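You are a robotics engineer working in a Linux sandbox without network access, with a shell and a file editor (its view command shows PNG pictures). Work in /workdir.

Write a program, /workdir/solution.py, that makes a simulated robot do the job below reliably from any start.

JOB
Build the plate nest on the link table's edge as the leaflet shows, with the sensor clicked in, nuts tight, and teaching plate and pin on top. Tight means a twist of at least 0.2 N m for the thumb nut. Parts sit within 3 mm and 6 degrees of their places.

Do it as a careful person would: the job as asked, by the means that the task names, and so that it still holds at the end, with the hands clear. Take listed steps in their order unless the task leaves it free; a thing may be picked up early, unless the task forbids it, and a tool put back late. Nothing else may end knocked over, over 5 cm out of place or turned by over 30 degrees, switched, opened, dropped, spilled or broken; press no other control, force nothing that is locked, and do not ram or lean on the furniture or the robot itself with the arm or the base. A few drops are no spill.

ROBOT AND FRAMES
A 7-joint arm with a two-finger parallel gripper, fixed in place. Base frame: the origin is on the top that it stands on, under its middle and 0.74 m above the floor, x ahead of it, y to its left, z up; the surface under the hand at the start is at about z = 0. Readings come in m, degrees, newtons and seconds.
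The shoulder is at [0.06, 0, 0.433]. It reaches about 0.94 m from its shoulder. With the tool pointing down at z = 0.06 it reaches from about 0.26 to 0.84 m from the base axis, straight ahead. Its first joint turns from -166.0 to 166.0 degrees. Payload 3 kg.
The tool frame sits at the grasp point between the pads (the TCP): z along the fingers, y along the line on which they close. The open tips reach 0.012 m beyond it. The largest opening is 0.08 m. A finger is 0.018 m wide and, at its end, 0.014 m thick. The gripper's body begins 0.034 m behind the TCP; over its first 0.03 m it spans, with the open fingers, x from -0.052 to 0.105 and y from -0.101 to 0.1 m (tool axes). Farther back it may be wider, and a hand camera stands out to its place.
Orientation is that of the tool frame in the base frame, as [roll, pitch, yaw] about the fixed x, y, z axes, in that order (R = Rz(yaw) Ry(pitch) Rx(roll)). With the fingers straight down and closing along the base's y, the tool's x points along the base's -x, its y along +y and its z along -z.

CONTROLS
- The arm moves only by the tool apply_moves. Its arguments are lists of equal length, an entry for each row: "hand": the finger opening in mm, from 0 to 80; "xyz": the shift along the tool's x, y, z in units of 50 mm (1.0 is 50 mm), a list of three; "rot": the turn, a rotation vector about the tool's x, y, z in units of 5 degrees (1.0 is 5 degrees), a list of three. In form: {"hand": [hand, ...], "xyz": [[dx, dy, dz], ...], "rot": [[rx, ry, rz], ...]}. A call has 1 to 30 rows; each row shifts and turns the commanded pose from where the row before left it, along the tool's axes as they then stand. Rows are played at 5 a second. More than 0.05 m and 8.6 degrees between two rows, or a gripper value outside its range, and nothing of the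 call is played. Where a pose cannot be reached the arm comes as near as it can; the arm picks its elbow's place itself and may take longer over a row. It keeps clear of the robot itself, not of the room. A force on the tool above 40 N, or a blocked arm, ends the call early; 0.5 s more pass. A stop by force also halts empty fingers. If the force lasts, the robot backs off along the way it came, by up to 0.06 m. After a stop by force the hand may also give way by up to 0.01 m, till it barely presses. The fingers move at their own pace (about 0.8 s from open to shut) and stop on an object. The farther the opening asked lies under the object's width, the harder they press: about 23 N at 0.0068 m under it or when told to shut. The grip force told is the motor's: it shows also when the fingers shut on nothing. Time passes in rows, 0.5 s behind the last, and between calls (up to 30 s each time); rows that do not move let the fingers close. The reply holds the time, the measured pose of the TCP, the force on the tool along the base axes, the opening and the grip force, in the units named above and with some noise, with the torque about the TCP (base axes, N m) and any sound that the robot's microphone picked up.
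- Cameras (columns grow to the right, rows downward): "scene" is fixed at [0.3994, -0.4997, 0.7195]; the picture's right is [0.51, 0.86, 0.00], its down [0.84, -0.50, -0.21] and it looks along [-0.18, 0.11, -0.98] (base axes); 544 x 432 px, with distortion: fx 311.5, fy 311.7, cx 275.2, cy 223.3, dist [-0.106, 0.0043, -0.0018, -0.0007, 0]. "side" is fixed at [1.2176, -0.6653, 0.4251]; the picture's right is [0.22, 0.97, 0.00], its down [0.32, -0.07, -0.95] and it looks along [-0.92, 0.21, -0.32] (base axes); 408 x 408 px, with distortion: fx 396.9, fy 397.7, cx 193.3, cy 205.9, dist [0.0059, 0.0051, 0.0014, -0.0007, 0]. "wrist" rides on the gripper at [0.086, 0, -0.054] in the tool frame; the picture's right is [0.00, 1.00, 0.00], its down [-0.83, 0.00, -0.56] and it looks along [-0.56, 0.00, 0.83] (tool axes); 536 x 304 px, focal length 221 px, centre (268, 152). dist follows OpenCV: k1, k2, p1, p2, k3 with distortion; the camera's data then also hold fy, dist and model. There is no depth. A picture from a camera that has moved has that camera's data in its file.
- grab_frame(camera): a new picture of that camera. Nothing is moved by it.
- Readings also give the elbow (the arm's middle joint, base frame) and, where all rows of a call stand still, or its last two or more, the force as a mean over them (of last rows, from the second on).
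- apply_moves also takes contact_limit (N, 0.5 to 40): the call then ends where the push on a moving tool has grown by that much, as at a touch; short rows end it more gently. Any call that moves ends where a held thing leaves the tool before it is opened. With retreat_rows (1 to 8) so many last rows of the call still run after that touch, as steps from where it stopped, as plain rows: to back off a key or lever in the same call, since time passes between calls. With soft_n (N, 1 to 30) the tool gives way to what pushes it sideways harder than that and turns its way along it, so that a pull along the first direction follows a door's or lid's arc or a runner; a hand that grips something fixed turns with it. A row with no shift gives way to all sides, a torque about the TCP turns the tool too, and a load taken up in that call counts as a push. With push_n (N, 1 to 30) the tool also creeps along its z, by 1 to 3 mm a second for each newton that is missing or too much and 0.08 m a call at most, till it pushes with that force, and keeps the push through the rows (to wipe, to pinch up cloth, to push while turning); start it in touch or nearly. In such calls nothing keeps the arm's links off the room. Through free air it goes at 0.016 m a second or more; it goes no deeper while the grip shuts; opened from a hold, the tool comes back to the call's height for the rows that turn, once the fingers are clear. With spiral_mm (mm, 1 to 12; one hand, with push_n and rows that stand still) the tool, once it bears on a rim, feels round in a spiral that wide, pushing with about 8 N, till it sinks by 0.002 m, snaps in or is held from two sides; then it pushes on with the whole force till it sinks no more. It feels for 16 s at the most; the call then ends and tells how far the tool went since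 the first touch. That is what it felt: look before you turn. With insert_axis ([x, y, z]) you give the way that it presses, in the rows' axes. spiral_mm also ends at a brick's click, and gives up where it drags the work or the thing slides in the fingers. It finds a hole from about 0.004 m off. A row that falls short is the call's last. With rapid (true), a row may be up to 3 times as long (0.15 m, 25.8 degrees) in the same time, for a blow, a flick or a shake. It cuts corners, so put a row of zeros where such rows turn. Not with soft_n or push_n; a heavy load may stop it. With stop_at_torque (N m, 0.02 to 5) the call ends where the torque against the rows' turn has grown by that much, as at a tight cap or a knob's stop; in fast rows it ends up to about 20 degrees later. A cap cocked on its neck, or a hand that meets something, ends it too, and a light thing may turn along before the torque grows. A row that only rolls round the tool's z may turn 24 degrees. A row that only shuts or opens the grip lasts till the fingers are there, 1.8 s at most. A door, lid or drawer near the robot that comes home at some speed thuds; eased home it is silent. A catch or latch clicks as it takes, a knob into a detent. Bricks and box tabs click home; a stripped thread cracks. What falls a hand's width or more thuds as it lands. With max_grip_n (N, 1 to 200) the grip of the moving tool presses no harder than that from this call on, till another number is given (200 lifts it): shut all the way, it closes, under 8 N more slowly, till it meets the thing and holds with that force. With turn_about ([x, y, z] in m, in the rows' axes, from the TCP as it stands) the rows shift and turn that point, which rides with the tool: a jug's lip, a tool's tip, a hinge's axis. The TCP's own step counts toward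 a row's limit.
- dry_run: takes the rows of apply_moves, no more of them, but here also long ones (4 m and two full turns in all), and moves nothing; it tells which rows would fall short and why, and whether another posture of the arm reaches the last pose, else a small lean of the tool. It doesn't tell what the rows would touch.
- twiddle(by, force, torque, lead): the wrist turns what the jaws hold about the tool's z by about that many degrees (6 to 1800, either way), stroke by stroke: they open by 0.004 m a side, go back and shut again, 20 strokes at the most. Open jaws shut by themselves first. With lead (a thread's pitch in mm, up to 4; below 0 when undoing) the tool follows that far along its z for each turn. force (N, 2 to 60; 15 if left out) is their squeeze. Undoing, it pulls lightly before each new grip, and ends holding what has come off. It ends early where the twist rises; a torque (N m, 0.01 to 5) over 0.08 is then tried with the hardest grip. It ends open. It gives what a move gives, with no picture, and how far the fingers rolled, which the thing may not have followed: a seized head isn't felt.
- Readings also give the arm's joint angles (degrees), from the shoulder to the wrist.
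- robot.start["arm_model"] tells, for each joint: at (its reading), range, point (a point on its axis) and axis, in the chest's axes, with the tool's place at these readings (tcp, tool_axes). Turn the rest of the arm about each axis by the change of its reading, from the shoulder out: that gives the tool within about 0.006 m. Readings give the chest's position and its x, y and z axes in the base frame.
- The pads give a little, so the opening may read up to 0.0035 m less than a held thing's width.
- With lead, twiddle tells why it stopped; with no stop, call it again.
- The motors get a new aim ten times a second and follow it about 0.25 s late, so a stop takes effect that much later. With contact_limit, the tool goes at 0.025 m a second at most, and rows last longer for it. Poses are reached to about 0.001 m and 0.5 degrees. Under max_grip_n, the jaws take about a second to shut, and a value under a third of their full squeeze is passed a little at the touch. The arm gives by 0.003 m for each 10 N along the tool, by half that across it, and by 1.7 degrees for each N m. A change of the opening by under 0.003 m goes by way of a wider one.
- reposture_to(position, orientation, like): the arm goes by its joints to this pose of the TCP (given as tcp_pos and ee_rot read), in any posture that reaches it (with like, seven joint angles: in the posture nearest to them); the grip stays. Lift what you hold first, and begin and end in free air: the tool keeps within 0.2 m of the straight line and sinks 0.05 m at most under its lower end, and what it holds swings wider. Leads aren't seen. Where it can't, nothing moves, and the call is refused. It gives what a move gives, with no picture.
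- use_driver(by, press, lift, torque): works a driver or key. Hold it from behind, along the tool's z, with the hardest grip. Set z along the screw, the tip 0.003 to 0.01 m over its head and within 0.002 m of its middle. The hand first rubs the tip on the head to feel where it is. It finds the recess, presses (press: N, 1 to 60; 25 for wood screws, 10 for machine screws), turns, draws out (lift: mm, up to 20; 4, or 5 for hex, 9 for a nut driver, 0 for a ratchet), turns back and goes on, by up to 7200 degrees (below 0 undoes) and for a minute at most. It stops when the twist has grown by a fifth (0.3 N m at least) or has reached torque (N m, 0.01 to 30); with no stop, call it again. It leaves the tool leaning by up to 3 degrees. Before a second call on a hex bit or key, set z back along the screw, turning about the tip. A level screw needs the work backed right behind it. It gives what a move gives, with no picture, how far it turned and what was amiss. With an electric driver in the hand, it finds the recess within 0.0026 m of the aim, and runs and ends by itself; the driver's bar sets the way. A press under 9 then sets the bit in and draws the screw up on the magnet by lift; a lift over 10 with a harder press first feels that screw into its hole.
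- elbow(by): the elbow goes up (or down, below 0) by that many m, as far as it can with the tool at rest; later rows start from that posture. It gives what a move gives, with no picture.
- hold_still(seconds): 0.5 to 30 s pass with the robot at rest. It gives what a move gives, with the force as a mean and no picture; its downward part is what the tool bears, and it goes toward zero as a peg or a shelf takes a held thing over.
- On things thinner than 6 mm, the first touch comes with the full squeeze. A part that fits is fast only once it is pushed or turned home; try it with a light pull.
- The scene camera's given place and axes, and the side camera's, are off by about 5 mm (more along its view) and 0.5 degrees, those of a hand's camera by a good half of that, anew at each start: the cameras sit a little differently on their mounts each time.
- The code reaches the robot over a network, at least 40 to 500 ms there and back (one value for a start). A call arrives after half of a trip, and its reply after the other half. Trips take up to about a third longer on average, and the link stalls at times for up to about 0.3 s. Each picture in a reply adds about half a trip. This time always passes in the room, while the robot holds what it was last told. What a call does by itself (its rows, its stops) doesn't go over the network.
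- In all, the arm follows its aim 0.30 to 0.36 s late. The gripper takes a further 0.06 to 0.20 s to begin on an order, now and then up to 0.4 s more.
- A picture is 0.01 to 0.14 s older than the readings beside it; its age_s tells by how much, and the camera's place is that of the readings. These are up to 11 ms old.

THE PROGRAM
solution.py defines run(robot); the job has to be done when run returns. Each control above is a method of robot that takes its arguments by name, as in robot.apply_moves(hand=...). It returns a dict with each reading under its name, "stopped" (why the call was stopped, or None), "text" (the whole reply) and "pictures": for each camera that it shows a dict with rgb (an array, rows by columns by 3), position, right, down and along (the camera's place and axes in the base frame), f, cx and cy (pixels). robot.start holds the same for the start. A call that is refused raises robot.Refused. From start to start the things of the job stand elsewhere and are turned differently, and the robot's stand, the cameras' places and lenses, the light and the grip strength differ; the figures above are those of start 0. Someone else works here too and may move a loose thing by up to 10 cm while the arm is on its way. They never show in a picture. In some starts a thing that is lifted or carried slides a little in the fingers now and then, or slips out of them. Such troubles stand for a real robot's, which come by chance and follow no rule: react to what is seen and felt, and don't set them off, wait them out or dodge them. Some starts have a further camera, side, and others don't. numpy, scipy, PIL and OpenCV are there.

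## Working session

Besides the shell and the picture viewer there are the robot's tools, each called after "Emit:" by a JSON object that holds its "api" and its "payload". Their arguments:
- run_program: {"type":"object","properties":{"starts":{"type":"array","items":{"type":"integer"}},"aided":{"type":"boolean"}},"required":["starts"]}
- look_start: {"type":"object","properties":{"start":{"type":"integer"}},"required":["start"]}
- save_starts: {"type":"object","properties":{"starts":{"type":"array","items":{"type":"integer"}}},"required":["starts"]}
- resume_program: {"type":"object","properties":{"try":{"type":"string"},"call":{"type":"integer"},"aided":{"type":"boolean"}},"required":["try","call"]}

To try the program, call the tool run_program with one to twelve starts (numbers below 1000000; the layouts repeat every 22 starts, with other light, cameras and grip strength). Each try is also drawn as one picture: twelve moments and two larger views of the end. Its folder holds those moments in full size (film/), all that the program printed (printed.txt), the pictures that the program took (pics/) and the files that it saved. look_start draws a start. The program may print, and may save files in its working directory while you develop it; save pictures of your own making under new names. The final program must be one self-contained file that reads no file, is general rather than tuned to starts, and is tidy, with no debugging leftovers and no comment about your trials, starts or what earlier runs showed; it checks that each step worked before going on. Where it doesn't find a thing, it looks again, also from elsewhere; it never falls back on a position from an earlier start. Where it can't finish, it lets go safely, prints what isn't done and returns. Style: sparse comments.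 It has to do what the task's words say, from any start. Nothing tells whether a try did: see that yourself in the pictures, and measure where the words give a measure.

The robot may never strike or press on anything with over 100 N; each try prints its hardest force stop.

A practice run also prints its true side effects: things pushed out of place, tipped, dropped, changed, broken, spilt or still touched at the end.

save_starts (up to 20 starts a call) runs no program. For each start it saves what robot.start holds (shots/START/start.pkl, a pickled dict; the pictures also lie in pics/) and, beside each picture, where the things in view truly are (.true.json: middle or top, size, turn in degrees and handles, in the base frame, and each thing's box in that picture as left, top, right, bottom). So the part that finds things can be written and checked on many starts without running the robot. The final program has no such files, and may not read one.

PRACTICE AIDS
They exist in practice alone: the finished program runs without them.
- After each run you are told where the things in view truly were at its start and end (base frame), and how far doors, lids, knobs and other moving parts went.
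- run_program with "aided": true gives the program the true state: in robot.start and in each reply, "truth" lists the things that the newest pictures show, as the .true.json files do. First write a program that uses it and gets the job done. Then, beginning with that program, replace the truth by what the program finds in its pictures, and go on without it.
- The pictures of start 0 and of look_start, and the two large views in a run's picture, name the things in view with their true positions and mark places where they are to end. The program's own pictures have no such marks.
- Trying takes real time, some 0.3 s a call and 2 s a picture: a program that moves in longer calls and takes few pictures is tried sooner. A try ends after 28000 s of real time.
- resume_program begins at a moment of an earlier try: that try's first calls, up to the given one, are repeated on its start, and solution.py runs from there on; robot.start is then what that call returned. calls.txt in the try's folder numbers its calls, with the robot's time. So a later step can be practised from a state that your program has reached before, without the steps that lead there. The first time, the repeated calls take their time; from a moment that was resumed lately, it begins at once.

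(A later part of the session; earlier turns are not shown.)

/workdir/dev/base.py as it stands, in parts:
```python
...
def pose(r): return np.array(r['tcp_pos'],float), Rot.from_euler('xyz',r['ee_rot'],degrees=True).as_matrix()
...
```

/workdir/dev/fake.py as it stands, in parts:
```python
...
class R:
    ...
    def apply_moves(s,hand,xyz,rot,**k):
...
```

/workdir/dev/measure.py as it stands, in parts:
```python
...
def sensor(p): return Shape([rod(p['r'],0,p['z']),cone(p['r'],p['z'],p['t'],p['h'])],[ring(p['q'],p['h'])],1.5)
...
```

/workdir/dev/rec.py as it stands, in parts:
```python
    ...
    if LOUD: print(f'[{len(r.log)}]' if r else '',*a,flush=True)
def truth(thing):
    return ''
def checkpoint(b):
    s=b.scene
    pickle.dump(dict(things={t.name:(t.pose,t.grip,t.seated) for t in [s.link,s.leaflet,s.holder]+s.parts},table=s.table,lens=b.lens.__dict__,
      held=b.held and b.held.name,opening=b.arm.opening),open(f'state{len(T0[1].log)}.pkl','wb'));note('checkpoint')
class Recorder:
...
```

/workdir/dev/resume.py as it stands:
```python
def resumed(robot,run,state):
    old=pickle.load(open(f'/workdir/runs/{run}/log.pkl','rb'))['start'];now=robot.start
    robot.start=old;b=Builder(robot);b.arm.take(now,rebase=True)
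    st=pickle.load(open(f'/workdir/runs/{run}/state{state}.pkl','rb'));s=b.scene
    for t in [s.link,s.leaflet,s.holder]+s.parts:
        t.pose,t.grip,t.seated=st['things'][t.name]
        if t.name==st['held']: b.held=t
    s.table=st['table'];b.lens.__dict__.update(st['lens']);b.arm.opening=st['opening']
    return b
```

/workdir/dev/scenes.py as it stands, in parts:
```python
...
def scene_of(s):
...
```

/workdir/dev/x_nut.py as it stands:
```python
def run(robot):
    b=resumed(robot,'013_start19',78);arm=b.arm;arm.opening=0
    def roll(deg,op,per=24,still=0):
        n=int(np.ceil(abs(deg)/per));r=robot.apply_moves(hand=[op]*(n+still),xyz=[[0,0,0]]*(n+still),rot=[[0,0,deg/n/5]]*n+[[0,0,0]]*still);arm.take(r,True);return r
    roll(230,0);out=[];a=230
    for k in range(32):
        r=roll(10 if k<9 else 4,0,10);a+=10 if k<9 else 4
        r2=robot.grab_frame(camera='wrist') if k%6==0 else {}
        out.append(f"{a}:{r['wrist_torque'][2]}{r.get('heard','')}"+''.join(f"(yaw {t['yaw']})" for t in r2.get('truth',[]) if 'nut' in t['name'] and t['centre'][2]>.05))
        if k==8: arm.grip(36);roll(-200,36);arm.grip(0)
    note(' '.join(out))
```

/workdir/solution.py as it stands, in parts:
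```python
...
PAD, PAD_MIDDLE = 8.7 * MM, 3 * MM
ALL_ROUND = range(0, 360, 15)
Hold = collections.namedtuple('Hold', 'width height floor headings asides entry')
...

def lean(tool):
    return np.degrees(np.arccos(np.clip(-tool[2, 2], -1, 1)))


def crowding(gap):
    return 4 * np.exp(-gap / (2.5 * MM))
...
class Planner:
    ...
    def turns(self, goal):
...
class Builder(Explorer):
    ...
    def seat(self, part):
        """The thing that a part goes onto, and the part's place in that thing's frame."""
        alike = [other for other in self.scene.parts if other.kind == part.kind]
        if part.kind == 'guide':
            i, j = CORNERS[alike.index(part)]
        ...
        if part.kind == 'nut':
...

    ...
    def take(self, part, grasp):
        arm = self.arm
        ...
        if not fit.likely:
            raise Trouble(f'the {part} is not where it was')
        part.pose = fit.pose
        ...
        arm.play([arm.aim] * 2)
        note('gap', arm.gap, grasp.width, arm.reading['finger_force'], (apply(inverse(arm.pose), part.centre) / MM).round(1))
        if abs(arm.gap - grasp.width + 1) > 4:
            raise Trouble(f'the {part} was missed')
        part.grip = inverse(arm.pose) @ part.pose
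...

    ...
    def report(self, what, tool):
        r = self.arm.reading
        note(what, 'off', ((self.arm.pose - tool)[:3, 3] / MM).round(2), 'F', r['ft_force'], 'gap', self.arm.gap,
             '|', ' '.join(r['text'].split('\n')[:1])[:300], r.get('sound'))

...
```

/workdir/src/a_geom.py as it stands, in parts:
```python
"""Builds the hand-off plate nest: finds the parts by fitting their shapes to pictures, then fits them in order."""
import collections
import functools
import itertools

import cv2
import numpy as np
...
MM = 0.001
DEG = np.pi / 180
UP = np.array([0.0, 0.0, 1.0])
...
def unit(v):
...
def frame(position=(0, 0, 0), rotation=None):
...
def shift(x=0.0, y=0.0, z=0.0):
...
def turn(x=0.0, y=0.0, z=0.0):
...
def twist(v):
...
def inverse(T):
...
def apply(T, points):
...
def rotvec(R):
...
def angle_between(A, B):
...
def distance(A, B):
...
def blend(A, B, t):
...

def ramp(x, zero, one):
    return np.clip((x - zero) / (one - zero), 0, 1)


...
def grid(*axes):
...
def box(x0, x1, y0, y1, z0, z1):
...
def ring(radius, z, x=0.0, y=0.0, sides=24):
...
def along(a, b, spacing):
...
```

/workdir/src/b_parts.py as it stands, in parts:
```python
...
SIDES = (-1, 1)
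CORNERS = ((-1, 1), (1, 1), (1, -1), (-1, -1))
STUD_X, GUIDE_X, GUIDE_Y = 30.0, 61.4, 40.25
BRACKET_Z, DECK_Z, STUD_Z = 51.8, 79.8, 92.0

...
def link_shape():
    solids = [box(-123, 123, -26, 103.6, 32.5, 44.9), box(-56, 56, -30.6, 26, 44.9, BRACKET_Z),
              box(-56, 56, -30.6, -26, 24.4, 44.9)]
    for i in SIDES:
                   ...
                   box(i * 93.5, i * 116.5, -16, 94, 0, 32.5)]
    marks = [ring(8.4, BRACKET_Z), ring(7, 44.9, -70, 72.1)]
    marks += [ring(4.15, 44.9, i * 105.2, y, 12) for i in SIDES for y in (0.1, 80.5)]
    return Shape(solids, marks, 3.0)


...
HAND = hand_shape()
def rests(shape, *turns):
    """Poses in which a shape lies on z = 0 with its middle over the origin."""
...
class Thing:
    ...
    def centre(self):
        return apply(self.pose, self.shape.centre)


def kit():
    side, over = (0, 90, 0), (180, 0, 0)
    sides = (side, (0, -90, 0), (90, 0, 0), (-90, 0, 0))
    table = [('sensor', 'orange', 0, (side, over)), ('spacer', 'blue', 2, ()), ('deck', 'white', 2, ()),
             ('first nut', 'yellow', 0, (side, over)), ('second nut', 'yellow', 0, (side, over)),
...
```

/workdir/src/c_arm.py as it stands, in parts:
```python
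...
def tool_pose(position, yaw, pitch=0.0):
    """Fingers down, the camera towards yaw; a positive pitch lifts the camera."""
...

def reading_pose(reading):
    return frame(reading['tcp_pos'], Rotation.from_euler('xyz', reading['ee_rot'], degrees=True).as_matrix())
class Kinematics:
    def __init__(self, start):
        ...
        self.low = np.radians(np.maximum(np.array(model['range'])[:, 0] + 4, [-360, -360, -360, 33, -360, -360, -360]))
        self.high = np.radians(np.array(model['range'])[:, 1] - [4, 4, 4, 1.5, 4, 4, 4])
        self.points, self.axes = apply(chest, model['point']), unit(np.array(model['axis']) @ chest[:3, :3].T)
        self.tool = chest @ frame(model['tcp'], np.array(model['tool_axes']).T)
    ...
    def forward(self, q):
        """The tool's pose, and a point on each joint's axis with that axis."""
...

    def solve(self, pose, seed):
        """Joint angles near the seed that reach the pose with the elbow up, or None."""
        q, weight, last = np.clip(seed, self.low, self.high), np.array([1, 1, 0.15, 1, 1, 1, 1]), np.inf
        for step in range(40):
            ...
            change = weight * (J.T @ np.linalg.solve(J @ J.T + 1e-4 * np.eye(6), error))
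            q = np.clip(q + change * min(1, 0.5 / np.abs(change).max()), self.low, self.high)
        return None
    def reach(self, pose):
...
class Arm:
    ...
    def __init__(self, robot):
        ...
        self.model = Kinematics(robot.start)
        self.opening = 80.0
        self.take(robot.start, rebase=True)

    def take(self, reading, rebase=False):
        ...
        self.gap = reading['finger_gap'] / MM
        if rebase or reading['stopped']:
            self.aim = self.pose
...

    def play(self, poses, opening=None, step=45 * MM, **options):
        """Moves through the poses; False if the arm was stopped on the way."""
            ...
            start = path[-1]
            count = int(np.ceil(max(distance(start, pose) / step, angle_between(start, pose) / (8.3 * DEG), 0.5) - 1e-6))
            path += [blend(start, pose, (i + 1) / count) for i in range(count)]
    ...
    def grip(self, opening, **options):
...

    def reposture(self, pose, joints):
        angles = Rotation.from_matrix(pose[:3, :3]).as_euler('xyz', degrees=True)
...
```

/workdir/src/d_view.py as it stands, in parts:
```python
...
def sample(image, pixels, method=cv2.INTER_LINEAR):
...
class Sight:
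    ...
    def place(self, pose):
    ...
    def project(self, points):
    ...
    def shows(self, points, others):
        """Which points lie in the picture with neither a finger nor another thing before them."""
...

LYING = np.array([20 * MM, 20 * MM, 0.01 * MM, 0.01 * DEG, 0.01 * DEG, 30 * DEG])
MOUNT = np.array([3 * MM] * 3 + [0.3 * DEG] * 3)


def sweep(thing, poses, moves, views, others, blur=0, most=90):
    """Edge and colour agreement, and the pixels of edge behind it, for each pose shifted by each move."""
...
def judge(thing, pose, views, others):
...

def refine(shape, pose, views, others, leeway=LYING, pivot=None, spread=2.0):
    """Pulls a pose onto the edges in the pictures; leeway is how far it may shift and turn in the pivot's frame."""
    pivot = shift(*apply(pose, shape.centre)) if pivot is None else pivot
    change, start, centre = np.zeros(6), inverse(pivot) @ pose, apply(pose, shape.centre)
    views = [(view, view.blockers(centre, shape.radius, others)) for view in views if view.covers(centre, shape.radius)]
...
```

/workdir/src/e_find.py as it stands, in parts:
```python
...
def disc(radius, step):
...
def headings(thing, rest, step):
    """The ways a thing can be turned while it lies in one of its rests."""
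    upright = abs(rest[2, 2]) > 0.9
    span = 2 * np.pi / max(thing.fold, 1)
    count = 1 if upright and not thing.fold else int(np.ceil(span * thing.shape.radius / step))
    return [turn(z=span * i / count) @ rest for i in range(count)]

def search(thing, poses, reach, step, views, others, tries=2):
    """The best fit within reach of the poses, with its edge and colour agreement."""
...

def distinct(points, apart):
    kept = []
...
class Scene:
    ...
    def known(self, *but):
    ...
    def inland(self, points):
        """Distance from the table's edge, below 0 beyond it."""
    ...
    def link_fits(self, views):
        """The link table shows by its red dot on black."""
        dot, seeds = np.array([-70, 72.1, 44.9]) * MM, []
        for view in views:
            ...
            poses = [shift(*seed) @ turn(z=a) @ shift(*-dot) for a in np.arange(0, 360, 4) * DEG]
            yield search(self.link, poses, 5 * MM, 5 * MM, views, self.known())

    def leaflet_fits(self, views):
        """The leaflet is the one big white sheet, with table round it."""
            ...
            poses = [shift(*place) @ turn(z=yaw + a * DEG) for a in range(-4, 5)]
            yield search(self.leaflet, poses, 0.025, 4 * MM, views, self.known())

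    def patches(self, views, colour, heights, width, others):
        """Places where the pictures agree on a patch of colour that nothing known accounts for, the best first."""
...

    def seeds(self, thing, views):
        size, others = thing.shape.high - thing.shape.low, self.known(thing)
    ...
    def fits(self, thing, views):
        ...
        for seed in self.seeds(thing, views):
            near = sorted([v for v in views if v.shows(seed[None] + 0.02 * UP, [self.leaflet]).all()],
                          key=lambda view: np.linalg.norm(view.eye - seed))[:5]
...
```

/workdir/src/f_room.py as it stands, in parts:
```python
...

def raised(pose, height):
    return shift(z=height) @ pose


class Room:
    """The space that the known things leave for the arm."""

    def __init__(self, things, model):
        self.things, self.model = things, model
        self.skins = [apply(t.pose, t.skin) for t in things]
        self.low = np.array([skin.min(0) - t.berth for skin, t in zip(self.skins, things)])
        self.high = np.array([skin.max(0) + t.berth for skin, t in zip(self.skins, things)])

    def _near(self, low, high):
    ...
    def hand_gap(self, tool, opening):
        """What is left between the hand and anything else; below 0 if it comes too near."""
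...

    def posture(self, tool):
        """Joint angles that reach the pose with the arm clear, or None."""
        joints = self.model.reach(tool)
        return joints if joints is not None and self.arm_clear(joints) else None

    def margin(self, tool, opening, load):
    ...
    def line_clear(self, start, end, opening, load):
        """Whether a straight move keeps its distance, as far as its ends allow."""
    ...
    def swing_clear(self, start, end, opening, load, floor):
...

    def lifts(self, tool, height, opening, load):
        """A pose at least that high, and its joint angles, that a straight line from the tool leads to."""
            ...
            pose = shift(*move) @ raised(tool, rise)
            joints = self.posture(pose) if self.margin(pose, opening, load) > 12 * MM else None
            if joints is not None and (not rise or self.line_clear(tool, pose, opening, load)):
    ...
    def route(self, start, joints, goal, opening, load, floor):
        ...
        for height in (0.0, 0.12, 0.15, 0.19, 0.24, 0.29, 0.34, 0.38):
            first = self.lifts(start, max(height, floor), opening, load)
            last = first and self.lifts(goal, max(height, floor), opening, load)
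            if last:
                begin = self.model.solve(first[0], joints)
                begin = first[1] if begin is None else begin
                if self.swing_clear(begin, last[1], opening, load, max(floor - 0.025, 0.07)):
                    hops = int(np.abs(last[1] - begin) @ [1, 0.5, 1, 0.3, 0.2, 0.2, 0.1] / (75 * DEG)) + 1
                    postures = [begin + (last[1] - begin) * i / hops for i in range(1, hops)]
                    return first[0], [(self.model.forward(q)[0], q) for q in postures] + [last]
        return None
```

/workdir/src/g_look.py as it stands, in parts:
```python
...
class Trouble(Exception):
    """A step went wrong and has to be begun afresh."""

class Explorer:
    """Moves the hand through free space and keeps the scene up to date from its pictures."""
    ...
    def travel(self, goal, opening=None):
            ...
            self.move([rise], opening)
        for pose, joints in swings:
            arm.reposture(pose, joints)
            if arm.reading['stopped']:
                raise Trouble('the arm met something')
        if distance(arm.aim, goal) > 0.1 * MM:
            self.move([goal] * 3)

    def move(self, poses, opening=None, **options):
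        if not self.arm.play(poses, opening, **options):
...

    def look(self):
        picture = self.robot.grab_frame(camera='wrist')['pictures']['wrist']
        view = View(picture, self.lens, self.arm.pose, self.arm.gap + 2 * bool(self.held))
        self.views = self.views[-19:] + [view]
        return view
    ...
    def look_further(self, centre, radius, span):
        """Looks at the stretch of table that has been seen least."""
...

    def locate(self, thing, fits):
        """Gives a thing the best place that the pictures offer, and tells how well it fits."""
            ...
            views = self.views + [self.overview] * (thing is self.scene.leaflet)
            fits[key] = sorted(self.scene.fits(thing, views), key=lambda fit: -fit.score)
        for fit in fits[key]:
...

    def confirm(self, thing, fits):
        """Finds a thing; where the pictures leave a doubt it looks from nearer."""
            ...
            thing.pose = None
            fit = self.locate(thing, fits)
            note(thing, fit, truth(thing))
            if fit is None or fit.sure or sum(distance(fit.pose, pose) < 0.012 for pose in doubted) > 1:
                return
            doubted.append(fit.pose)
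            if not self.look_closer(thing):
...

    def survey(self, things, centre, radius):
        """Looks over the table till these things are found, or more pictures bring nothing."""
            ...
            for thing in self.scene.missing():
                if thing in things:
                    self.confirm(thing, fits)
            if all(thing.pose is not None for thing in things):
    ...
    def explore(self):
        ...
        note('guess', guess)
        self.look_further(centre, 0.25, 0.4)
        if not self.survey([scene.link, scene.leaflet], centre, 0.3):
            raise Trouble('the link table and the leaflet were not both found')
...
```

```bash
cd /workdir; cat >> dev/t6.py <<'EOF'
print(np.degrees(K.low).round(),np.degrees(K.high).round(),np.degrees(q).round(),T[:3,3])
for h in (0,.02,.04,.08):
    P=raised(T,h);a=K.reach(P);print(a if a is None else np.degrees(a).round(1), K.solve(P,q), R.line_clear(T,P,15,pin))
EOF
python3 dev/t6.py | tail -5
```

```text
  1.79806136] True
None [-0.38911302  0.48592437 -0.15104586  2.36711826  0.24213208  0.30468731
  1.83757146] True
None [-0.3958684   0.37240105 -0.15965105  2.39734688  0.15941658  0.38367806
  1.89916212] True
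```

```bash
cd /workdir; cp -r src /tmp/src_v1; python3 - <<'EOF'
import re
def sub(f,a,b,n=1):
    s=open(f).read();assert a in s,(f,a);open(f,'w').write(s.replace(a,b) if n==0 else s.replace(a,b,n))
sub('src/a_geom.py','import collections\n','import collections\nimport copy\n')
sub('src/a_geom.py','''def ramp(x''','''def raised(pose, height):
    return shift(z=height) @ pose


def backed(tool, way):
    return tool @ shift(z=-way)


def upright(pose):
    return pose[2, 2] > 0.9


def ramp(x''')
sub('src/f_room.py','''def raised(pose, height):
    return shift(z=height) @ pose


''','')
sub('src/f_room.py','''    def posture(self, tool):
        """Joint angles that reach the pose with the arm clear, or None."""
        joints = self.model.reach(tool)
''','''    def posture(self, tool, seed=None):
        """Joint angles that reach the pose with the arm clear, or None."""
        joints = self.model.reach(tool) if seed is None else self.model.solve(tool, seed, slack=3.5 * DEG)
''')
sub('src/f_room.py','''    def lifts(self, tool, height, opening, load):''','''    def lifts(self, tool, height, opening, load, seed=None):''')
sub('src/f_room.py','''joints = self.posture(pose) if self.margin''','''joints = self.posture(pose, seed) if self.margin''')
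sub('src/f_room.py','''            first = self.lifts(start, max(height, floor), opening, load)
            last = first and self.lifts(goal, max(height, floor), opening, load)
            if last:
                begin = self.model.solve(first[0], joints)
                begin = first[1] if begin is None else begin
                if self.swing_clear(begin, last[1], opening, load, max(floor - 0.025, 0.07)):
                    hops = int(np.abs(last[1] - begin) @ [1, 0.5, 1, 0.3, 0.2, 0.2, 0.1] / (75 * DEG)) + 1
                    postures = [begin + (last[1] - begin) * i / hops for i in range(1, hops)]
                    return first[0], [(self.model.forward(q)[0], q) for q in postures] + [last]
''','''            first = self.lifts(start, max(height, floor), opening, load, joints)
            last = first and self.lifts(goal, max(height, floor), opening, load)
            if last and self.swing_clear(first[1], last[1], opening, load, max(floor - 0.025, 0.07)):
                swing = last[1] - first[1]
                hops = int(np.abs(swing) @ [1, 0.5, 1, 0.3, 0.2, 0.2, 0.1] / (75 * DEG)) + 1
                postures = [first[1] + swing * i / hops for i in range(1, hops)]
                return first[0], [(self.model.forward(q)[0], q) for q in postures] + [last]
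''')
sub('src/c_arm.py','''    def solve(self, pose, seed):
        """Joint angles near the seed that reach the pose with the elbow up, or None."""
        q, weight, last = np.clip(seed, self.low, self.high), np''','''    def solve(self, pose, seed, slack=0.0):
        """Joint angles near the seed that reach the pose with the elbow up, or None."""
        limits = self.low - slack, self.high + np.minimum(slack, self.spare)
        q, weight, last = np.clip(seed, *limits), np''')
sub('src/c_arm.py','np.abs(change).max()), self.low, self.high)','np.abs(change).max()), *limits)')
sub('src/c_arm.py','''        self.high = np.radians(np.array(model['range'])[:, 1] - [4, 4, 4, 1.5, 4, 4, 4])
''','''        self.spare = np.radians([4, 4, 4, 1.5, 4, 4, 4])
        self.high = np.radians(model['range'])[:, 1] - self.spare
''')
sub('src/c_arm.py','''def reading_pose''','''def lean(tool):
    return np.degrees(np.arccos(np.clip(-tool[2, 2], -1, 1)))


def reading_pose''')
sub('src/c_arm.py','''        self.opening = 80.0
        self.take''','''        self.opening, self.sounds = 80.0, []
        self.take''')
sub('src/c_arm.py','''        if rebase or reading['stopped']:''','''        self.sounds += re.findall('[a-z]+', str(reading.get('heard', '')))
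        if rebase or reading['stopped']:''')
sub('src/a_geom.py','import itertools\n','import itertools\nimport re\n')
sub('src/c_arm.py','''step=45 * MM, **options):''','''step=45 * MM, swing=8.3 * DEG, **options):''')
sub('src/c_arm.py','''angle_between(start, pose) / (8.3 * DEG), 0.5)''','''angle_between(start, pose) / swing, 0.5)''')
sub('src/c_arm.py','''    def reposture(self''','''    def roll(self, angle, sink, swing, **options):
        count = int(abs(angle) / swing) + 1
        return self.play([self.aim @ twist(np.array([0, 0, sink, 0, 0, angle]) * (i + 1) / count) for i in range(count)],
                         swing=swing, **options)

    def press(self, force, slide=np.zeros(3), **options):
        """Presses straight down, and then slides along."""
        to_tool, count = self.aim[:3, :3].T, int(np.ceil(np.linalg.norm(slide) / (4 * MM)))
        rows = [[0.0] * 3] * 4 + [(to_tool @ slide / max(count, 1) / (50 * MM)).tolist()] * count
        self.take(self.robot.apply_moves(hand=[self.opening] * len(rows), xyz=rows, rot=[[0.0] * 3] * len(rows),
                                         push_n=force, insert_axis=(to_tool @ -UP).tolist(), **options), rebase=True)

    def reposture(self''')

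sub('src/b_parts.py','BRACKET_Z, DECK_Z, STUD_Z = 51.8, 79.8, 92.0','LINK_Z, BRACKET_Z, DECK_Z, THREAD_Z, STUD_Z = 44.9, 51.8, 79.8, 85.9, 92.0')
sub('src/b_parts.py','''box(-123, 123, -26, 103.6, 32.5, 44.9), box(-56, 56, -30.6, 26, 44.9, BRACKET_Z),
              box(-56, 56, -30.6, -26, 24.4, 44.9)]''','''box(-123, 123, -26, 103.6, 32.5, LINK_Z), box(-56, 56, -30.6, 26, LINK_Z, BRACKET_Z),
              box(-56, 56, -30.6, -26, 24.4, LINK_Z)]''')
sub('src/b_parts.py','ring(7, 44.9, -70, 72.1)','ring(7, LINK_Z, -70, 72.1)')
sub('src/b_parts.py','ring(4.15, 44.9,','ring(4.15, LINK_Z,')
sub('src/e_find.py','np.array([-70, 72.1, 44.9])','np.array([-70, 72.1, LINK_Z])')
sub('src/b_parts.py','''        return apply(self.pose, self.shape.centre)
''','''        return apply(self.pose, self.shape.centre)

    def at(self, pose):
        twin = copy.copy(self)
        twin.pose = pose
        return twin
''')
sub('src/b_parts.py',"('sensor', 'orange', 0, (side, over))","('sensor', 'orange', 0, (side,))")

sub('src/d_view.py','''LYING = np.array([20 * MM, 20 * MM, 0.01 * MM, 0.01 * DEG, 0.01 * DEG, 30 * DEG])
MOUNT = np.array([3 * MM] * 3 + [0.3 * DEG] * 3)
''','''def leeway_of(*values):
    return np.array(values) * np.repeat([MM, DEG], 3)


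LYING = leeway_of(20, 20, 0.01, 0.01, 0.01, 30)
MOUNT = leeway_of(3, 3, 3, 0.3, 0.3, 0.3)
''')
s=open('src/e_find.py').read()
a=s.index('def search(');b=s.index('def distinct(')
s=s[:a]+'''def search(thing, poses, moves, step, views, others, leeway=LYING, axes=None):
    """The best fit near any of the poses shifted by any of the moves."""
    edge, colour, _ = sweep(thing, poses, moves, views, others, 0.6 * step, 50)
    scores = edge + 0.6 * colour
    depth = min(np.linalg.norm(view.eye - poses[0][:3, 3]) for view in views)
    spread = np.clip(0.7 * step * views[0].focal / depth, 1.2, 6)
    return max((polish(thing, shift(*moves[scores[i].argmax()]) @ poses[i], views, others, leeway, axes, spread)
                for i in np.argsort(-scores.max(1))[:2]), key=lambda fit: fit.score)


def polish(thing, pose, views, others, leeway, axes=None, spread=2.0):
    refined = refine(thing.shape, pose, views, others, leeway, frame(apply(pose, thing.shape.centre), axes), spread)
    if not thing.fold:
        refined = refined @ turn(z=-rotvec(inverse(pose) @ refined)[2])
    return Fit(thing, refined, views, others)


class Fit:
    def __init__(self, thing, pose, views, others):
        self.pose = pose
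        self.edge, self.colour, self.pixels = judge(thing, pose, views, others)
        self.score = self.edge + 0.3 * self.colour
        if thing.kind == 'sensor' and not upright(pose):
            self.score += 0.2 * lens_agreement(thing, pose, views, others)
        self.likely = self.edge > 0.14 and self.colour > 0.3
        self.sure = self.edge > 0.27 and self.pixels > 9000 * thing.shape.radius

    def __repr__(self):
        return f'e{self.edge:.2f} c{self.colour:.2f} px{self.pixels:.0f} at {(self.pose[:3, 3] / MM).round(1)} up{self.pose[2, 2]:.2f}'


def lens_agreement(sensor, pose, views, others):
    """Above 0 if the sensor's dark end shows where this pose has it."""
    votes = [0.0]
    for view, (height, side) in itertools.product(views, ((0.0, -1), (sensor.shape.high[2], 1))):
        point = apply(pose, [(0, 0, height)])
        if side * unit(view.eye - point[0]) @ pose[:3, 2] > 0.3 and view.shows(point, others)[0]:
            votes.append(side * (1 - 2 * sample(view.colours[sensor.colour], view.project(point))[0, 0]))
    return np.mean(votes)


'''+s[b:]
s=s.replace("search(self.link, poses, 5 * MM, 5 * MM,","search(self.link, poses, disc(5 * MM, 5 * MM), 5 * MM,")
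s=s.replace("search(self.leaflet, poses, 0.025, 4 * MM,","search(self.leaflet, poses, disc(0.025, 4 * MM), 4 * MM,")
s=s.replace('''    upright = abs(rest[2, 2]) > 0.9
    span = 2 * np.pi / max(thing.fold, 1)
    count = 1 if upright and not thing.fold else''','''    span = 2 * np.pi / max(thing.fold, 1)
    count = 1 if abs(rest[2, 2]) > 0.9 and not thing.fold else''')
a=s.index('    def seeds(')
s=s[:a]+'''    def levels(self, thing):
        """The flat tops that a fallen part may lie on: their heights, and the things that they belong to."""
        tops = [(self.link, LINK_Z), (self.link, BRACKET_Z), (self.holder, 18.6)]
        tops += [(part, part.shape.solids[0][1, 0, 2] / MM) for part in self.parts if part.fold == 2]
        return [(t.pose[2, 3] + height * MM, t) for t, height in tops if t in self.known(thing)]

    def seeds(self, thing, views, fallen, level=0.0, support=None):
        size, others = thing.shape.high - thing.shape.low, self.known(thing)
        if support:
            others = [t for t in others if t.colour == thing.colour != 'black' or t.shape.radius < 0.04]
        heights = level + np.array([0.15, 0.55] if fallen else [0.3, 0.65]) * size[2]
        seeds = self.patches(views, thing.colour, heights, size[:2].mean(), others)
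        if thing.colour == 'steel':
            seeds = distinct(self.patches(views, 'glint', level + size[2:], 8 * MM, others)[:8] + seeds[:10], 5 * MM)
        seeds = [seed + level * UP for seed in seeds]
        if support:
            seeds = [s for s in seeds if support.shape.depth(apply(inverse(support.pose), [s - 2 * MM * UP]))[0] < 0]
        return seeds[:{'steel': 18, 'black': 12}.get(thing.colour, 4) // (3 if support else 1)]

    def fits(self, thing, views, fallen):
        """Places for a thing; one that may have fallen can lie any way up, and on top of something."""
        if thing is self.link or thing is self.leaflet:
            yield from self.link_fits(views) if thing is self.link else self.leaflet_fits(views)
            return
        step, others = max(2.5 * MM, thing.shape.radius / 16), self.known(thing)
        moves = disc(0.5 * thing.shape.radius + 3 * MM, step)
        for level in [(0.0, None)] + self.levels(thing) * fallen:
            for seed in self.seeds(thing, views, fallen, *level):
                near = sorted([v for v in views if v.shows(seed[None] + 0.02 * UP, [self.leaflet] * (thing is not self.leaflet)).all()],
                              key=lambda view: np.linalg.norm(view.eye - seed))[:4]
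                for rest in thing.rests[:None if fallen else 1] if near else ():
                    poses = [shift(*seed) @ pose for pose in headings(thing, rest, 2.5 * step)]
                    if thing.colour not in ('black', 'steel') or sweep(thing, poses[::3], moves, near, others, step / 2, 40)[0].max() > 0.1:
                        yield search(thing, poses, moves, step, near, others)
'''
s=s.replace("[self.leaflet] * (thing is not self.leaflet)","[self.leaflet]")
open('src/e_find.py','w').write(s)
sub('src/d_view.py','''def refine(shape, pose, views, others, leeway=LYING, pivot=None, spread=2.0):''','''def refine(shape, pose, views, others, leeway, pivot, spread):''')
sub('src/d_view.py','''    pivot = shift(*apply(pose, shape.centre)) if pivot is None else pivot
''','')
g='src/g_look.py'
sub(g,'def locate(self, thing, fits):','def locate(self, thing, fits, fallen):')
sub(g,'self.scene.fits(thing, views)','self.scene.fits(thing, views, fallen)')
sub(g,'def confirm(self, thing, fits):','def confirm(self, thing, fits, fallen):')
sub(g,'''            fit = self.locate(thing, fits)
            note(thing, fit, truth(thing))
            if fit is None or fit.sure or sum(distance(fit.pose, pose) < 0.012 for pose in doubted) > 1:
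                return
''','''            fit = self.locate(thing, fits, fallen)
            note(thing, fit)
            if fit is None or sum(distance(fit.pose, pose) < 0.012 for pose in doubted) > 1:
                return
            if fit.sure and (doubted or upright(fit.pose) and not fallen):
                return
''')
sub(g,'''    def survey(self, things, centre, radius):''','''    def survey(self, things, centre, radius, fallen=False):''')
sub(g,'''                if thing in things:
                    self.confirm(thing, fits)''','''                if thing in things and self.views:
                    self.confirm(thing, fits, thing in self.scene.parts and (fallen or count % 3 == 2))''')
sub(g,'''        for pose, joints in swings:
            arm.reposture(pose, joints)
            if arm.reading['stopped']:
                raise Trouble('the arm met something')
''','''        for pose, joints in swings:
            try:
                arm.reposture(pose, joints)
            except self.robot.Refused as refusal:
                raise Trouble('the arm cannot swing that way') from refusal
            if arm.reading['stopped']:
                raise Trouble('the arm was stopped on its way')
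''')
sub(g,'''            raise Trouble('the arm met something')''','''            raise Trouble('the arm was stopped on its way')''')
sub(g,'''    def look(self):
''','''    def look(self):
        if self.held:
            self.held.pose = self.arm.pose @ self.held.grip
''')
sub(g,'''        self.look_further(centre, 0.25, 0.4)
''','')
EOF
cat > src/h_plan.py <<'EOF'


# ---------------------------------------------------------------- planning

PAD, PAD_MIDDLE, HOVER = 8.7 * MM, 3 * MM, 65 * MM
ALL_ROUND = range(0, 360, 15)
Hold = collections.namedtuple('Hold', 'width height floor headings asides entry')
HOLDS = {  # in mm: where the pads take a part, what they must stay above, and how deep it goes into its place
    'sensor': Hold(15.8, 26, 8, ALL_ROUND, (0, 3, 6), BRACKET_Z - LINK_Z),
    'spacer': Hold(43.6, 10, 0, (0, 180), (0, 10, 20, 30), STUD_Z - BRACKET_Z),
    'deck': Hold(49.8, 5, 0, (0, 180), (0, 10, 20), STUD_Z - DECK_Z + 10),
    'nut': Hold(25.8, 11, 0, ALL_ROUND, (0, 3, 6), STUD_Z - THREAD_Z),
    'guide': Hold(21.8, 24, 12, (0, 90, 180, 270), (0, 4, 8, 11), 12),
    'plate': Hold(28.0, 20, 7.2, ALL_ROUND, (0, 3, 6), 10),
    'pin': Hold(16.0, 29, 18, ALL_ROUND, (0, 3, 6), 18),
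}
PRESS_SPOTS = {  # where a fingertip can bear on a part to slide it, in each quarter of its top
    'spacer': ((18, 0), (33, 11)), 'deck': ((20, 0), (58, 0), (60, 28)), 'plate': ((45, 0), (0, 30), (48, 28)), 'nut': ((0, 0),),
}
Plan = collections.namedtuple('Plan', 'cost grasp goal')
NO_PLAN = Plan(np.inf, None, None)


def crowding(gap):
    return 4 * np.exp(-gap / (2.5 * MM))


def strain(joints):
    """The cost of a stretched arm or a wrist near the end of its turn."""
    roll = abs(joints[6] / DEG + 45)
    return 0.03 * max(45 - joints[3] / DEG, 0) ** 1.5 + 0.002 * roll + 0.1 * max(roll - 140, 0)


class Grasp:
    """A way to take a part where it lies."""

    def __init__(self, part, pose, heading, yaw, pitch, aside):
        hold = HOLDS[part.kind]
        floor = apply(pose, part.shape.corners)[:, 2].min() + hold.floor * MM * upright(pose)
        middle = apply(pose, (0, 0, hold.height * MM)) + aside * MM * np.array([np.cos(yaw), np.sin(yaw), 0])
        middle[2] = max(middle[2], floor + PAD * (abs(np.sin(pitch * DEG)) + np.cos(pitch * DEG)) + 1.8 * MM)
        self.tool = backed(tool_pose(middle, yaw, pitch * DEG), PAD_MIDDLE)
        self.grip = inverse(self.tool) @ pose
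        self.family = (heading if part.fold or not upright(pose) else 0, pitch, aside)
        self.cost = 0.04 * abs(pitch) + 0.003 * max(abs(pitch) - 20, 0) ** 2 + 1.5 * abs(aside) / hold.asides[-1]
        self.opening = self.exit = self.effort = None

    @classmethod
    def all(cls, part, pose):
        hold, found = HOLDS[part.kind], []
        pitches = (-30, -20, -10, 0, 10, 20, 30, 37, 44) if upright(pose) else (-30, -20, 0, 15, 30, 38, 45)
        for heading in hold.headings:
            across = (pose @ turn(z=heading * DEG))[:3, 1]
            if abs(across[2]) < 0.13:
                found += [cls(part, pose, heading, np.arctan2(-across[0], across[1]), pitch, aside)
                          for pitch in pitches for aside in {side * a for a in hold.asides for side in SIDES}]
        return sorted(found, key=lambda grasp: grasp.cost)


class Planner:
    """Chooses how to take one part from among other things, and where to put it."""

    def __init__(self, scene, model, part, things=None):
        self.scene, self.model, self.part, self.width = scene, model, part, HOLDS[part.kind].width
        self.room = Room(scene.known(part) if things is None else things, model)
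        self.grasps = {}

    def taking(self, grasp):
        """The cost of getting the fingers round the part and the part out of its place."""
        room, hover = self.room, backed(grasp.tool, HOVER)
        if room.hand_gap(grasp.tool, self.width + 5) < 0 or HAND.depth(apply(grasp.grip, self.part.skin)).min() < 3 * MM:
            return np.inf
        joints = room.posture(grasp.tool)
        if joints is None or room.hand_gap(hover, self.width + 14) < 5 * MM or room.posture(hover) is None:
            return np.inf
        options = []
        for spare in (14, 9, 5):
            gap = min(room.hand_gap(backed(grasp.tool, way * MM), self.width + spare) for way in (0, 12, 25, 42))
            if gap > 0:
                options.append((crowding(gap) + crowding(spare * MM / 2), self.width + spare))
        grasp.exit = self.way_out(grasp) if options else None
        if grasp.exit is None:
            return np.inf
        cost, grasp.opening = min(options)
        return cost + 20 * np.linalg.norm(grasp.exit) + strain(joints)

    def way_out(self, grasp):
        """The sideways move, if any is needed, after which the part can rise."""
        def gaps(tool):
            return np.array([self.room.gap(self.part.shape, tool @ grasp.grip), self.room.hand_gap(tool, self.width)])

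        tool = raised(grasp.tool, 2 * MM)
        least = np.minimum(gaps(tool) - 0.5 * MM, (2.5 * MM, 1.5 * MM))
        ways = [way * MM * turn(z=a * DEG)[:3, 0] for way in (6, 12, 20, 32, 48) for a in range(0, 360, 30)]
        for way in [np.zeros(3)] + ways:
            out = shift(*way) @ tool
            path = [raised(out, h * MM) for h in (30, 40, 20, 10, 50, 70)] + [blend(tool, out, t) for t in (1, 0.6, 0.3)]
            if all(np.all(gaps(pose) > least) for pose in path) and self.room.posture(raised(out, 0.07)) is not None:
                return way
        return None

    def leaving(self, grip, goal, entry):
        """The cost of bringing the held part down onto the goal, so deep into a seat, and letting it go."""
        room, tool = self.room, goal @ inverse(grip)
        if lean(tool) > 64 or room.hand_gap(tool, self.width + 7) < -0.5 * MM:
            return np.inf
        above = raised(tool, entry + 0.035)
        gap = min(room.hand_gap(pose, self.width + 7) for pose in (
            raised(tool, 6 * MM), blend(tool, above, 0.5), above, backed(raised(tool, 3 * MM), 0.03)))
        joints = room.posture(tool) if gap > 0 else None
        if joints is None or room.posture(above) is None:
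            return np.inf
        return crowding(gap) + (0.05 if entry else 0.02) * lean(tool) + strain(joints)

    def best_leaving(self, grip, goal, entry):
        """The cheapest of the goal's alike turns."""
        count = self.part.fold or 18
        goals = [goal @ turn(z=2 * np.pi * i / count) for i in range(count)]
        return min(((self.leaving(grip, goal, entry), goal) for goal in goals), key=lambda pair: pair[0])

    def best(self, pose, goal, entry, limit):
        """The cheapest way under the limit to bring the part from this pose to the goal."""
        if pose.tobytes() not in self.grasps:
            self.grasps[pose.tobytes()] = Grasp.all(self.part, pose)
        plan, leavings = NO_PLAN, {}
        for grasp in self.grasps[pose.tobytes()]:
            if grasp.cost + leavings.get(grasp.family, [0])[0] + 0.4 >= limit:
                continue
            if grasp.effort is None:
                grasp.effort = grasp.cost + self.taking(grasp)
            if grasp.effort < limit:
                if grasp.family not in leavings:
                    leavings[grasp.family] = self.best_leaving(grasp.grip, goal, entry)
                cost, turned = leavings[grasp.family]
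                if grasp.effort + cost < limit:
                    limit = grasp.effort + cost
                    plan = Plan(limit, grasp, turned)
        return plan

    def to_seat(self, pose, seat, limit=13.0):
        return self.best(pose, seat, HOLDS[self.part.kind].entry * MM, limit)

    def openness(self, places):
        """For places on the table: the room round the part there, and what crowding and reach would cost."""
        radius = np.linalg.norm((places - self.model.shoulder)[:, :2], axis=1)
        free = self.scene.inland(places) + 0.03
        for thing, height in itertools.product(self.room.things, (0.005, 0.04, 0.085)):
            free = np.minimum(free, thing.bulk.depth(apply(inverse(thing.pose), places + height * UP)) - 3 * thing.berth)
        size = np.abs(np.r_[self.part.shape.low[:2], self.part.shape.high[:2]]).max()
        free = np.where(self.scene.inland(places) > size + 0.02, free - size, -1)
        return free, 25 * np.maximum(0.075 - free, 0) + 12 * np.maximum(np.abs(radius - 0.52) - 0.13, 0)

    def stopovers(self, near, rest):
        """Poses in the open in which the part can be set down for a new grasp."""
        places = disc(0.7, 0.02) + self.model.shoulder * (1, 1, 0)
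        free, cost = self.openness(places)
        cost = cost + 2 * np.linalg.norm(places - near, axis=1)
        spots = distinct(places[free > 0.015][np.argsort(cost[free > 0.015])][:150], 0.06)[:4]
        count = 1 if upright(rest) and not self.part.fold else 8 // max(self.part.fold, 1)
        return [shift(*spot) @ turn(z=i * np.pi / 4) @ rest for spot in spots for i in range(count)]

    def to_stopover(self, pose, later, seat, limit=14.0):
        """A way to a place from which, as things will stand later, the seat is an easy move."""
        for stop in later.stopovers(pose[:3, 3], np.eye(4)):
            plan = self.best(pose, stop, 0, limit)
            if plan.grasp and later.to_seat(stop, seat, 4.5).grasp:
                return plan
        return NO_PLAN

    def fingertip_poses(self, pose):
        """Tool poses in which the shut fingertips bear on the part."""
        part = self.part
        if upright(pose):
            top = part.shape.solids[0][1, 0, 2] / MM
            spots = {(i * x, j * y, top) for x, y in PRESS_SPOTS.get(part.kind, ()) for i, j in CORNERS}
            spots = [apply(pose, np.array(spot) * MM) for spot in sorted(spots, key=np.linalg.norm)]
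        else:
            spots = [np.r_[apply(pose, (0, 0, HOLDS[part.kind].height * MM))[:2], apply(pose, part.shape.corners)[:, 2].max()]]
        return [tool_pose(spot, yaw * DEG, pitch * DEG) @ shift(9 * MM * np.sign(pitch), 0, -11.7 * MM)
                for pitch in (0, 12, -12, 24, -24, 36) for spot in spots for yaw in range(0, 360, 20)]

    def slide(self, pose, later, seat):
        """Where to press on the part, and the way to slide it along the table to where it can be taken."""
        room, shape = self.room, self.part.shape

        def hand_clear(tool):
            return room.hand_gap(tool, 0) > 2 * MM and room.posture(tool) is not None

        def part_clear(way):
            count = int(np.linalg.norm(way) / (8 * MM)) + 1
            return all(room.gap(shape, shift(*way * (i + 1) / count) @ pose) > least for i in range(count))

        itself, least = Room([self.part.at(pose)], self.model), min(room.gap(shape, pose) - 0.5 * MM, 4 * MM)
        tools = (tool for tool in self.fingertip_poses(pose) if itself.hand_gap(raised(tool, 3 * MM), 0) > 1.5 * MM
                 and hand_clear(tool) and hand_clear(raised(tool, 0.03)) and hand_clear(backed(tool, HOVER)))
        tools = sorted(itertools.islice(tools, 30), key=lambda tool: crowding(room.hand_gap(tool, 0) / 2) + 0.04 * lean(tool)
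                       + strain(room.posture(tool)))
        ways = disc(0.1, 0.0125)
        cost = later.openness(apply(pose, shape.centre) * (1, 1, 0) + ways)[1] + 4 * np.linalg.norm(ways, axis=1)
        ways = (way for way in ways[np.argsort(cost)] if np.linalg.norm(way) > 0.02 and part_clear(way))
        for way in itertools.islice(ways, 12 if tools else 0):
            tool = next((tool for tool in tools if all(hand_clear(shift(*t * way) @ tool) for t in (1, 0.75, 0.5, 0.25))), None)
            if tool is not None and later.to_seat(shift(*way) @ pose, seat, 5.0 if upright(pose) else 13.0).grasp:
                return tool, way
        return None

    def stroke(self, seat):
        """The yaw from which an upright hand can turn a nut farthest, and how far."""
        outward = np.arctan2(*(seat[:3, 3] - self.model.shoulder)[1::-1])
        yaws = outward + np.arange(360, 89, -15) * DEG
        tools = [tool_pose(seat[:3, 3] + NUT_GRIP * UP, yaw) for yaw in yaws]
        clear = [self.room.hand_gap(tool, NUT_OPEN) > 0 and self.room.posture(tool) is not None for tool in tools]
        runs = [[yaws[i] for i in run] for free, run in itertools.groupby(range(len(yaws)), clear.__getitem__) if free]
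        run = max(runs, key=len, default=[0.0])
        return run[0], run[0] - run[-1]
EOF
sed -i 's/^ALL_ROUND = range(0, 360, 15)$/NUT_GRIP, NUT_OPEN = 18 * MM, 36\nALL_ROUND = range(0, 360, 15)/' src/h_plan.py
cat > src/i_build.py <<'EOF'


# ---------------------------------------------------------------- building

PITCH, TIGHT = 1 * MM / (2 * np.pi), 0.3


class Builder(Explorer):
    def __init__(self, robot):
        super().__init__(robot)
        self.named = {part.name: part for part in self.scene.parts}
        self.last_seen, self.tight = {}, set()

    def seat(self, part):
        """The thing that a part goes onto, and the part's place in that thing's frame."""
        rank = [other for other in self.scene.parts if other.kind == part.kind].index(part)
        if part.kind == 'guide':
            i, j = CORNERS[rank]
            return self.named['deck'], shift(i * GUIDE_X * MM, j * GUIDE_Y * MM, -2 * MM) @ turn(z=np.arctan2(j, i) - 45 * DEG)
        if part.kind == 'nut':
            return self.scene.link, shift(SIDES[rank] * STUD_X * MM, 0, (DECK_Z if part in self.tight else THREAD_Z) * MM)
        if part.kind == 'plate':
            return self.named['deck'], shift(z=31.2 * MM)
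        if part.kind == 'pin':
            return self.named['plate'], shift(z=11.7 * MM)
        return self.scene.link, shift(z={'sensor': LINK_Z, 'spacer': BRACKET_Z, 'deck': DECK_Z - 10}[part.kind] * MM)

    def goal(self, part):
        base, local = self.seat(part)
        return (base.pose if base.seated or base is self.scene.link else self.goal(base)) @ local

    def planner(self, part, *absent):
        return Planner(self.scene, self.arm.model, part, self.scene.known(part, *absent))

    def planner_in_turn(self, part):
        """A planner that also sees the parts before this one in their places."""
        earlier = self.scene.parts[:self.scene.parts.index(part)]
        things = self.scene.known(part) + [other.at(self.goal(other)) for other in earlier if not other.seated]
        return Planner(self.scene, self.arm.model, part, things)

    def lose(self, part, reason):
        self.last_seen[part], part.pose, part.seated = part.centre, None, False
        raise Trouble(f'the {part} {reason}')

    def find(self, part):
        if not self.survey([part], self.last_seen.get(part, self.scene.link.centre), 0.12, fallen=True):
            raise Hopeless(f'the {part} is nowhere to be seen')

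    def look_again(self, part):
        """Corrects the places of a part and of its loose neighbours by a new picture; tells how far the part was off."""
        self.views = []
        views, before = [self.look()], part.pose
        for thing in [t for t in self.scene.known() if t in self.scene.parts and not t.seated]:
            others = self.scene.known(thing)
            if thing is part or (distance(thing.pose, before) < 0.15 and views[0].shows(apply(thing.pose, thing.spots), others).mean() > 0.8):
                fit = search(thing, [thing.pose], disc(8 * MM, 2 * MM), 2 * MM, views, others)
                if thing is part:
                    note('hover', part, fit, ((fit.pose - before)[:3, 3] / MM).round(1))
                if fit.likely and (thing is part or fit.edge > 0.35):
                    thing.pose = fit.pose
                elif thing is part:
                    self.lose(part, 'is not where it was')
        return part.pose @ inverse(before)

    def take(self, part, grasp):
        arm, width = self.arm, HOLDS[part.kind].width
        self.travel(backed(grasp.tool, HOVER), grasp.opening)
        planned, grasp.tool = grasp.tool, self.look_again(part) @ grasp.tool
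        if distance(planned, grasp.tool) > 5 * MM or self.planner(part).taking(grasp) == np.inf:
            raise Replan
        self.move([backed(grasp.tool, 0.045), grasp.tool, grasp.tool], grasp.opening, contact_limit=6)
        self.look()
        fit = polish(part, part.pose, self.views, self.scene.known(part), leeway_of(2, 2, 0.6, 0.01, 0.01, 3))
        note('at', part, fit, ((fit.pose - part.pose)[:3, 3] / MM).round(1))
        if not fit.likely:
            self.lose(part, 'is not between the fingers')
        self.move([arm.aim] * 2, 0)
        note('gap', round(arm.gap, 1), arm.reading['finger_force'])
        if abs(arm.gap - width + 0.5) > 3.5:
            self.move([arm.aim], max(grasp.opening, arm.gap + 3))
            self.lose(part, 'was missed')
        part.grip = inverse(arm.pose) @ fit.pose
        skew = rotvec(grasp.grip @ inverse(part.grip))[2]
        part.grip = turn(z=skew) @ part.grip
        part.grip[1, 3] = grasp.grip[1, 3]
        self.held, self.views, part.seated = part, [], False
        out = shift(*grasp.exit) @ raised(arm.aim, 2 * MM)
        self.move([raised(arm.aim, 2 * MM), out, raised(out, 0.05)], step=0.02)

    def check_grip(self, view):
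        """Finds how the held part sits in the fingers; it may have slid."""
        part, tool, others = self.held, self.arm.pose, self.scene.known(self.held)
        if self.arm.gap < HOLDS[part.kind].width - 6:
            raise Trouble(f'the {part} has left the fingers')
        firm = polish(part, part.pose, [view], others, leeway_of(1, 1, 0.3, 1, 1, 1.5))
        steps = np.arange(-12, 13, 2) * MM
        loose = search(part, [tool @ turn(y=a * DEG) @ part.grip for a in range(-24, 25, 4)], grid(steps, [0], steps) @ tool[:3, :3].T,
                       2 * MM, [view], others, leeway_of(4, 0.7, 4, 1, 5, 1.5), tool[:3, :3])
        fit = loose if loose.edge > 1.12 * firm.edge + 0.02 else firm
        note('grip', 'SLID' * (fit is loose), firm, (twist_of(inverse(tool) @ firm.pose, part.grip, part)), f'loose e{loose.edge:.2f}', twist_of(inverse(tool) @ loose.pose, part.grip, part))
        part.pose, part.grip = fit.pose, inverse(tool) @ fit.pose
        return fit

    def let_go(self, part):
        arm = self.arm
        self.held, self.views = None, []
        part.pose = arm.pose @ part.grip
        self.move([arm.aim], HOLDS[part.kind].width + 8)
        self.move([raised(arm.aim, 2 * MM), backed(raised(arm.aim, 2 * MM), 0.055)], step=0.02)

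    def set_down(self, part, goal):
        self.travel(raised(goal @ inverse(part.grip), 0.03))
        self.check_grip(self.look())
        tool = goal @ inverse(part.grip)
        self.move([raised(tool, 0.02), raised(tool, 8 * MM)], contact_limit=5)
        self.arm.play([raised(tool, -4 * MM)], step=1.5 * MM, contact_limit=2.5)
        note('down', ((self.arm.pose - tool)[:3, 3] / MM).round(1))
        if self.arm.pose[2, 3] > tool[2, 3] + 4 * MM or self.arm.gap < HOLDS[part.kind].width - 6:
            raise Trouble(f'the {part} did not come down on the table')
        self.let_go(part)
        part.pose = goal

    def line_up(self, part, goal):
        """Brings the held part just over its seat, as one picture of both shows them; gives the tool's pose when it is in."""
        base, entry = self.seat(part)[0], HOLDS[part.kind].entry * MM
        self.travel(raised(goal @ inverse(part.grip), entry + 0.02))
        for _ in range(3):
            view, expected = self.look(), goal @ inverse(part.grip)
            self.check_grip(view)
            seen = polish(base, base.pose, [view], self.scene.known(base), leeway_of(1.2, 1.2, 1, 0.2, 0.2, 1))
            tool = seen.pose @ inverse(base.pose) @ goal @ inverse(part.grip)
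            note('base', base, seen, ((seen.pose - base.pose)[:3, 3] / MM).round(1))
            if distance(tool, expected) < 2.5 * MM and angle_between(tool, expected) < 3 * DEG:
                break
            if self.planner(part).leaving(part.grip, goal, entry) == np.inf:
                raise Trouble(f'the {part} sits awry in the fingers')
            self.move([raised(tool, entry + 0.012)] * 3, contact_limit=6)
        self.move([raised(tool, entry + 6 * MM), raised(tool, entry + 2.5 * MM)], step=6 * MM)
        return tool

    def insert(self, part, goal):
        arm, tool = self.arm, self.line_up(part, goal)
        arm.sounds = []
        for _ in range(4):
            before = arm.pose[2, 3]
            arm.press(7 if part.kind == 'nut' else 11, spiral_mm=4)
            short = arm.pose[2, 3] - tool[2, 3]
            note('press', ((arm.pose - tool)[:3, 3] / MM).round(1), arm.sounds)
            if arm.gap < HOLDS[part.kind].width - 6:
                raise Trouble(f'the {part} has left the fingers')
            if short < 2.2 * MM or before - arm.pose[2, 3] < 1.5 * MM:
                break
        if short > 3 * MM:
            raise Trouble(f'the {part} does not go in')
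        if part.kind == 'sensor' and not self.clicked():
            raise Trouble('the sensor does not click in')
        self.let_go(part)
        part.pose = self.goal(part)
        self.check_seat(part, [self.look()])

    def clicked(self):
        """Whether the sensor was heard to snap in, or else holds against a light pull."""
        arm = self.arm
        if 'snap' not in arm.sounds[-1:]:
            arm.press(22)
            arm.play([raised(arm.aim, 1.5 * MM)] * 3)
        if 'snap' in arm.sounds[-1:]:
            return True
        holds = not arm.play([raised(arm.aim, 5 * MM)], step=0.5 * MM, contact_limit=2.5)
        arm.press(11)
        return holds or 'snap' in arm.sounds[-1:]

    def check_seat(self, part, views):
        others, goal = self.scene.known(part), self.goal(part)
        moves = grid([0], [0], np.arange(-6, HOLDS[part.kind].entry + 5, 1.5) * MM)
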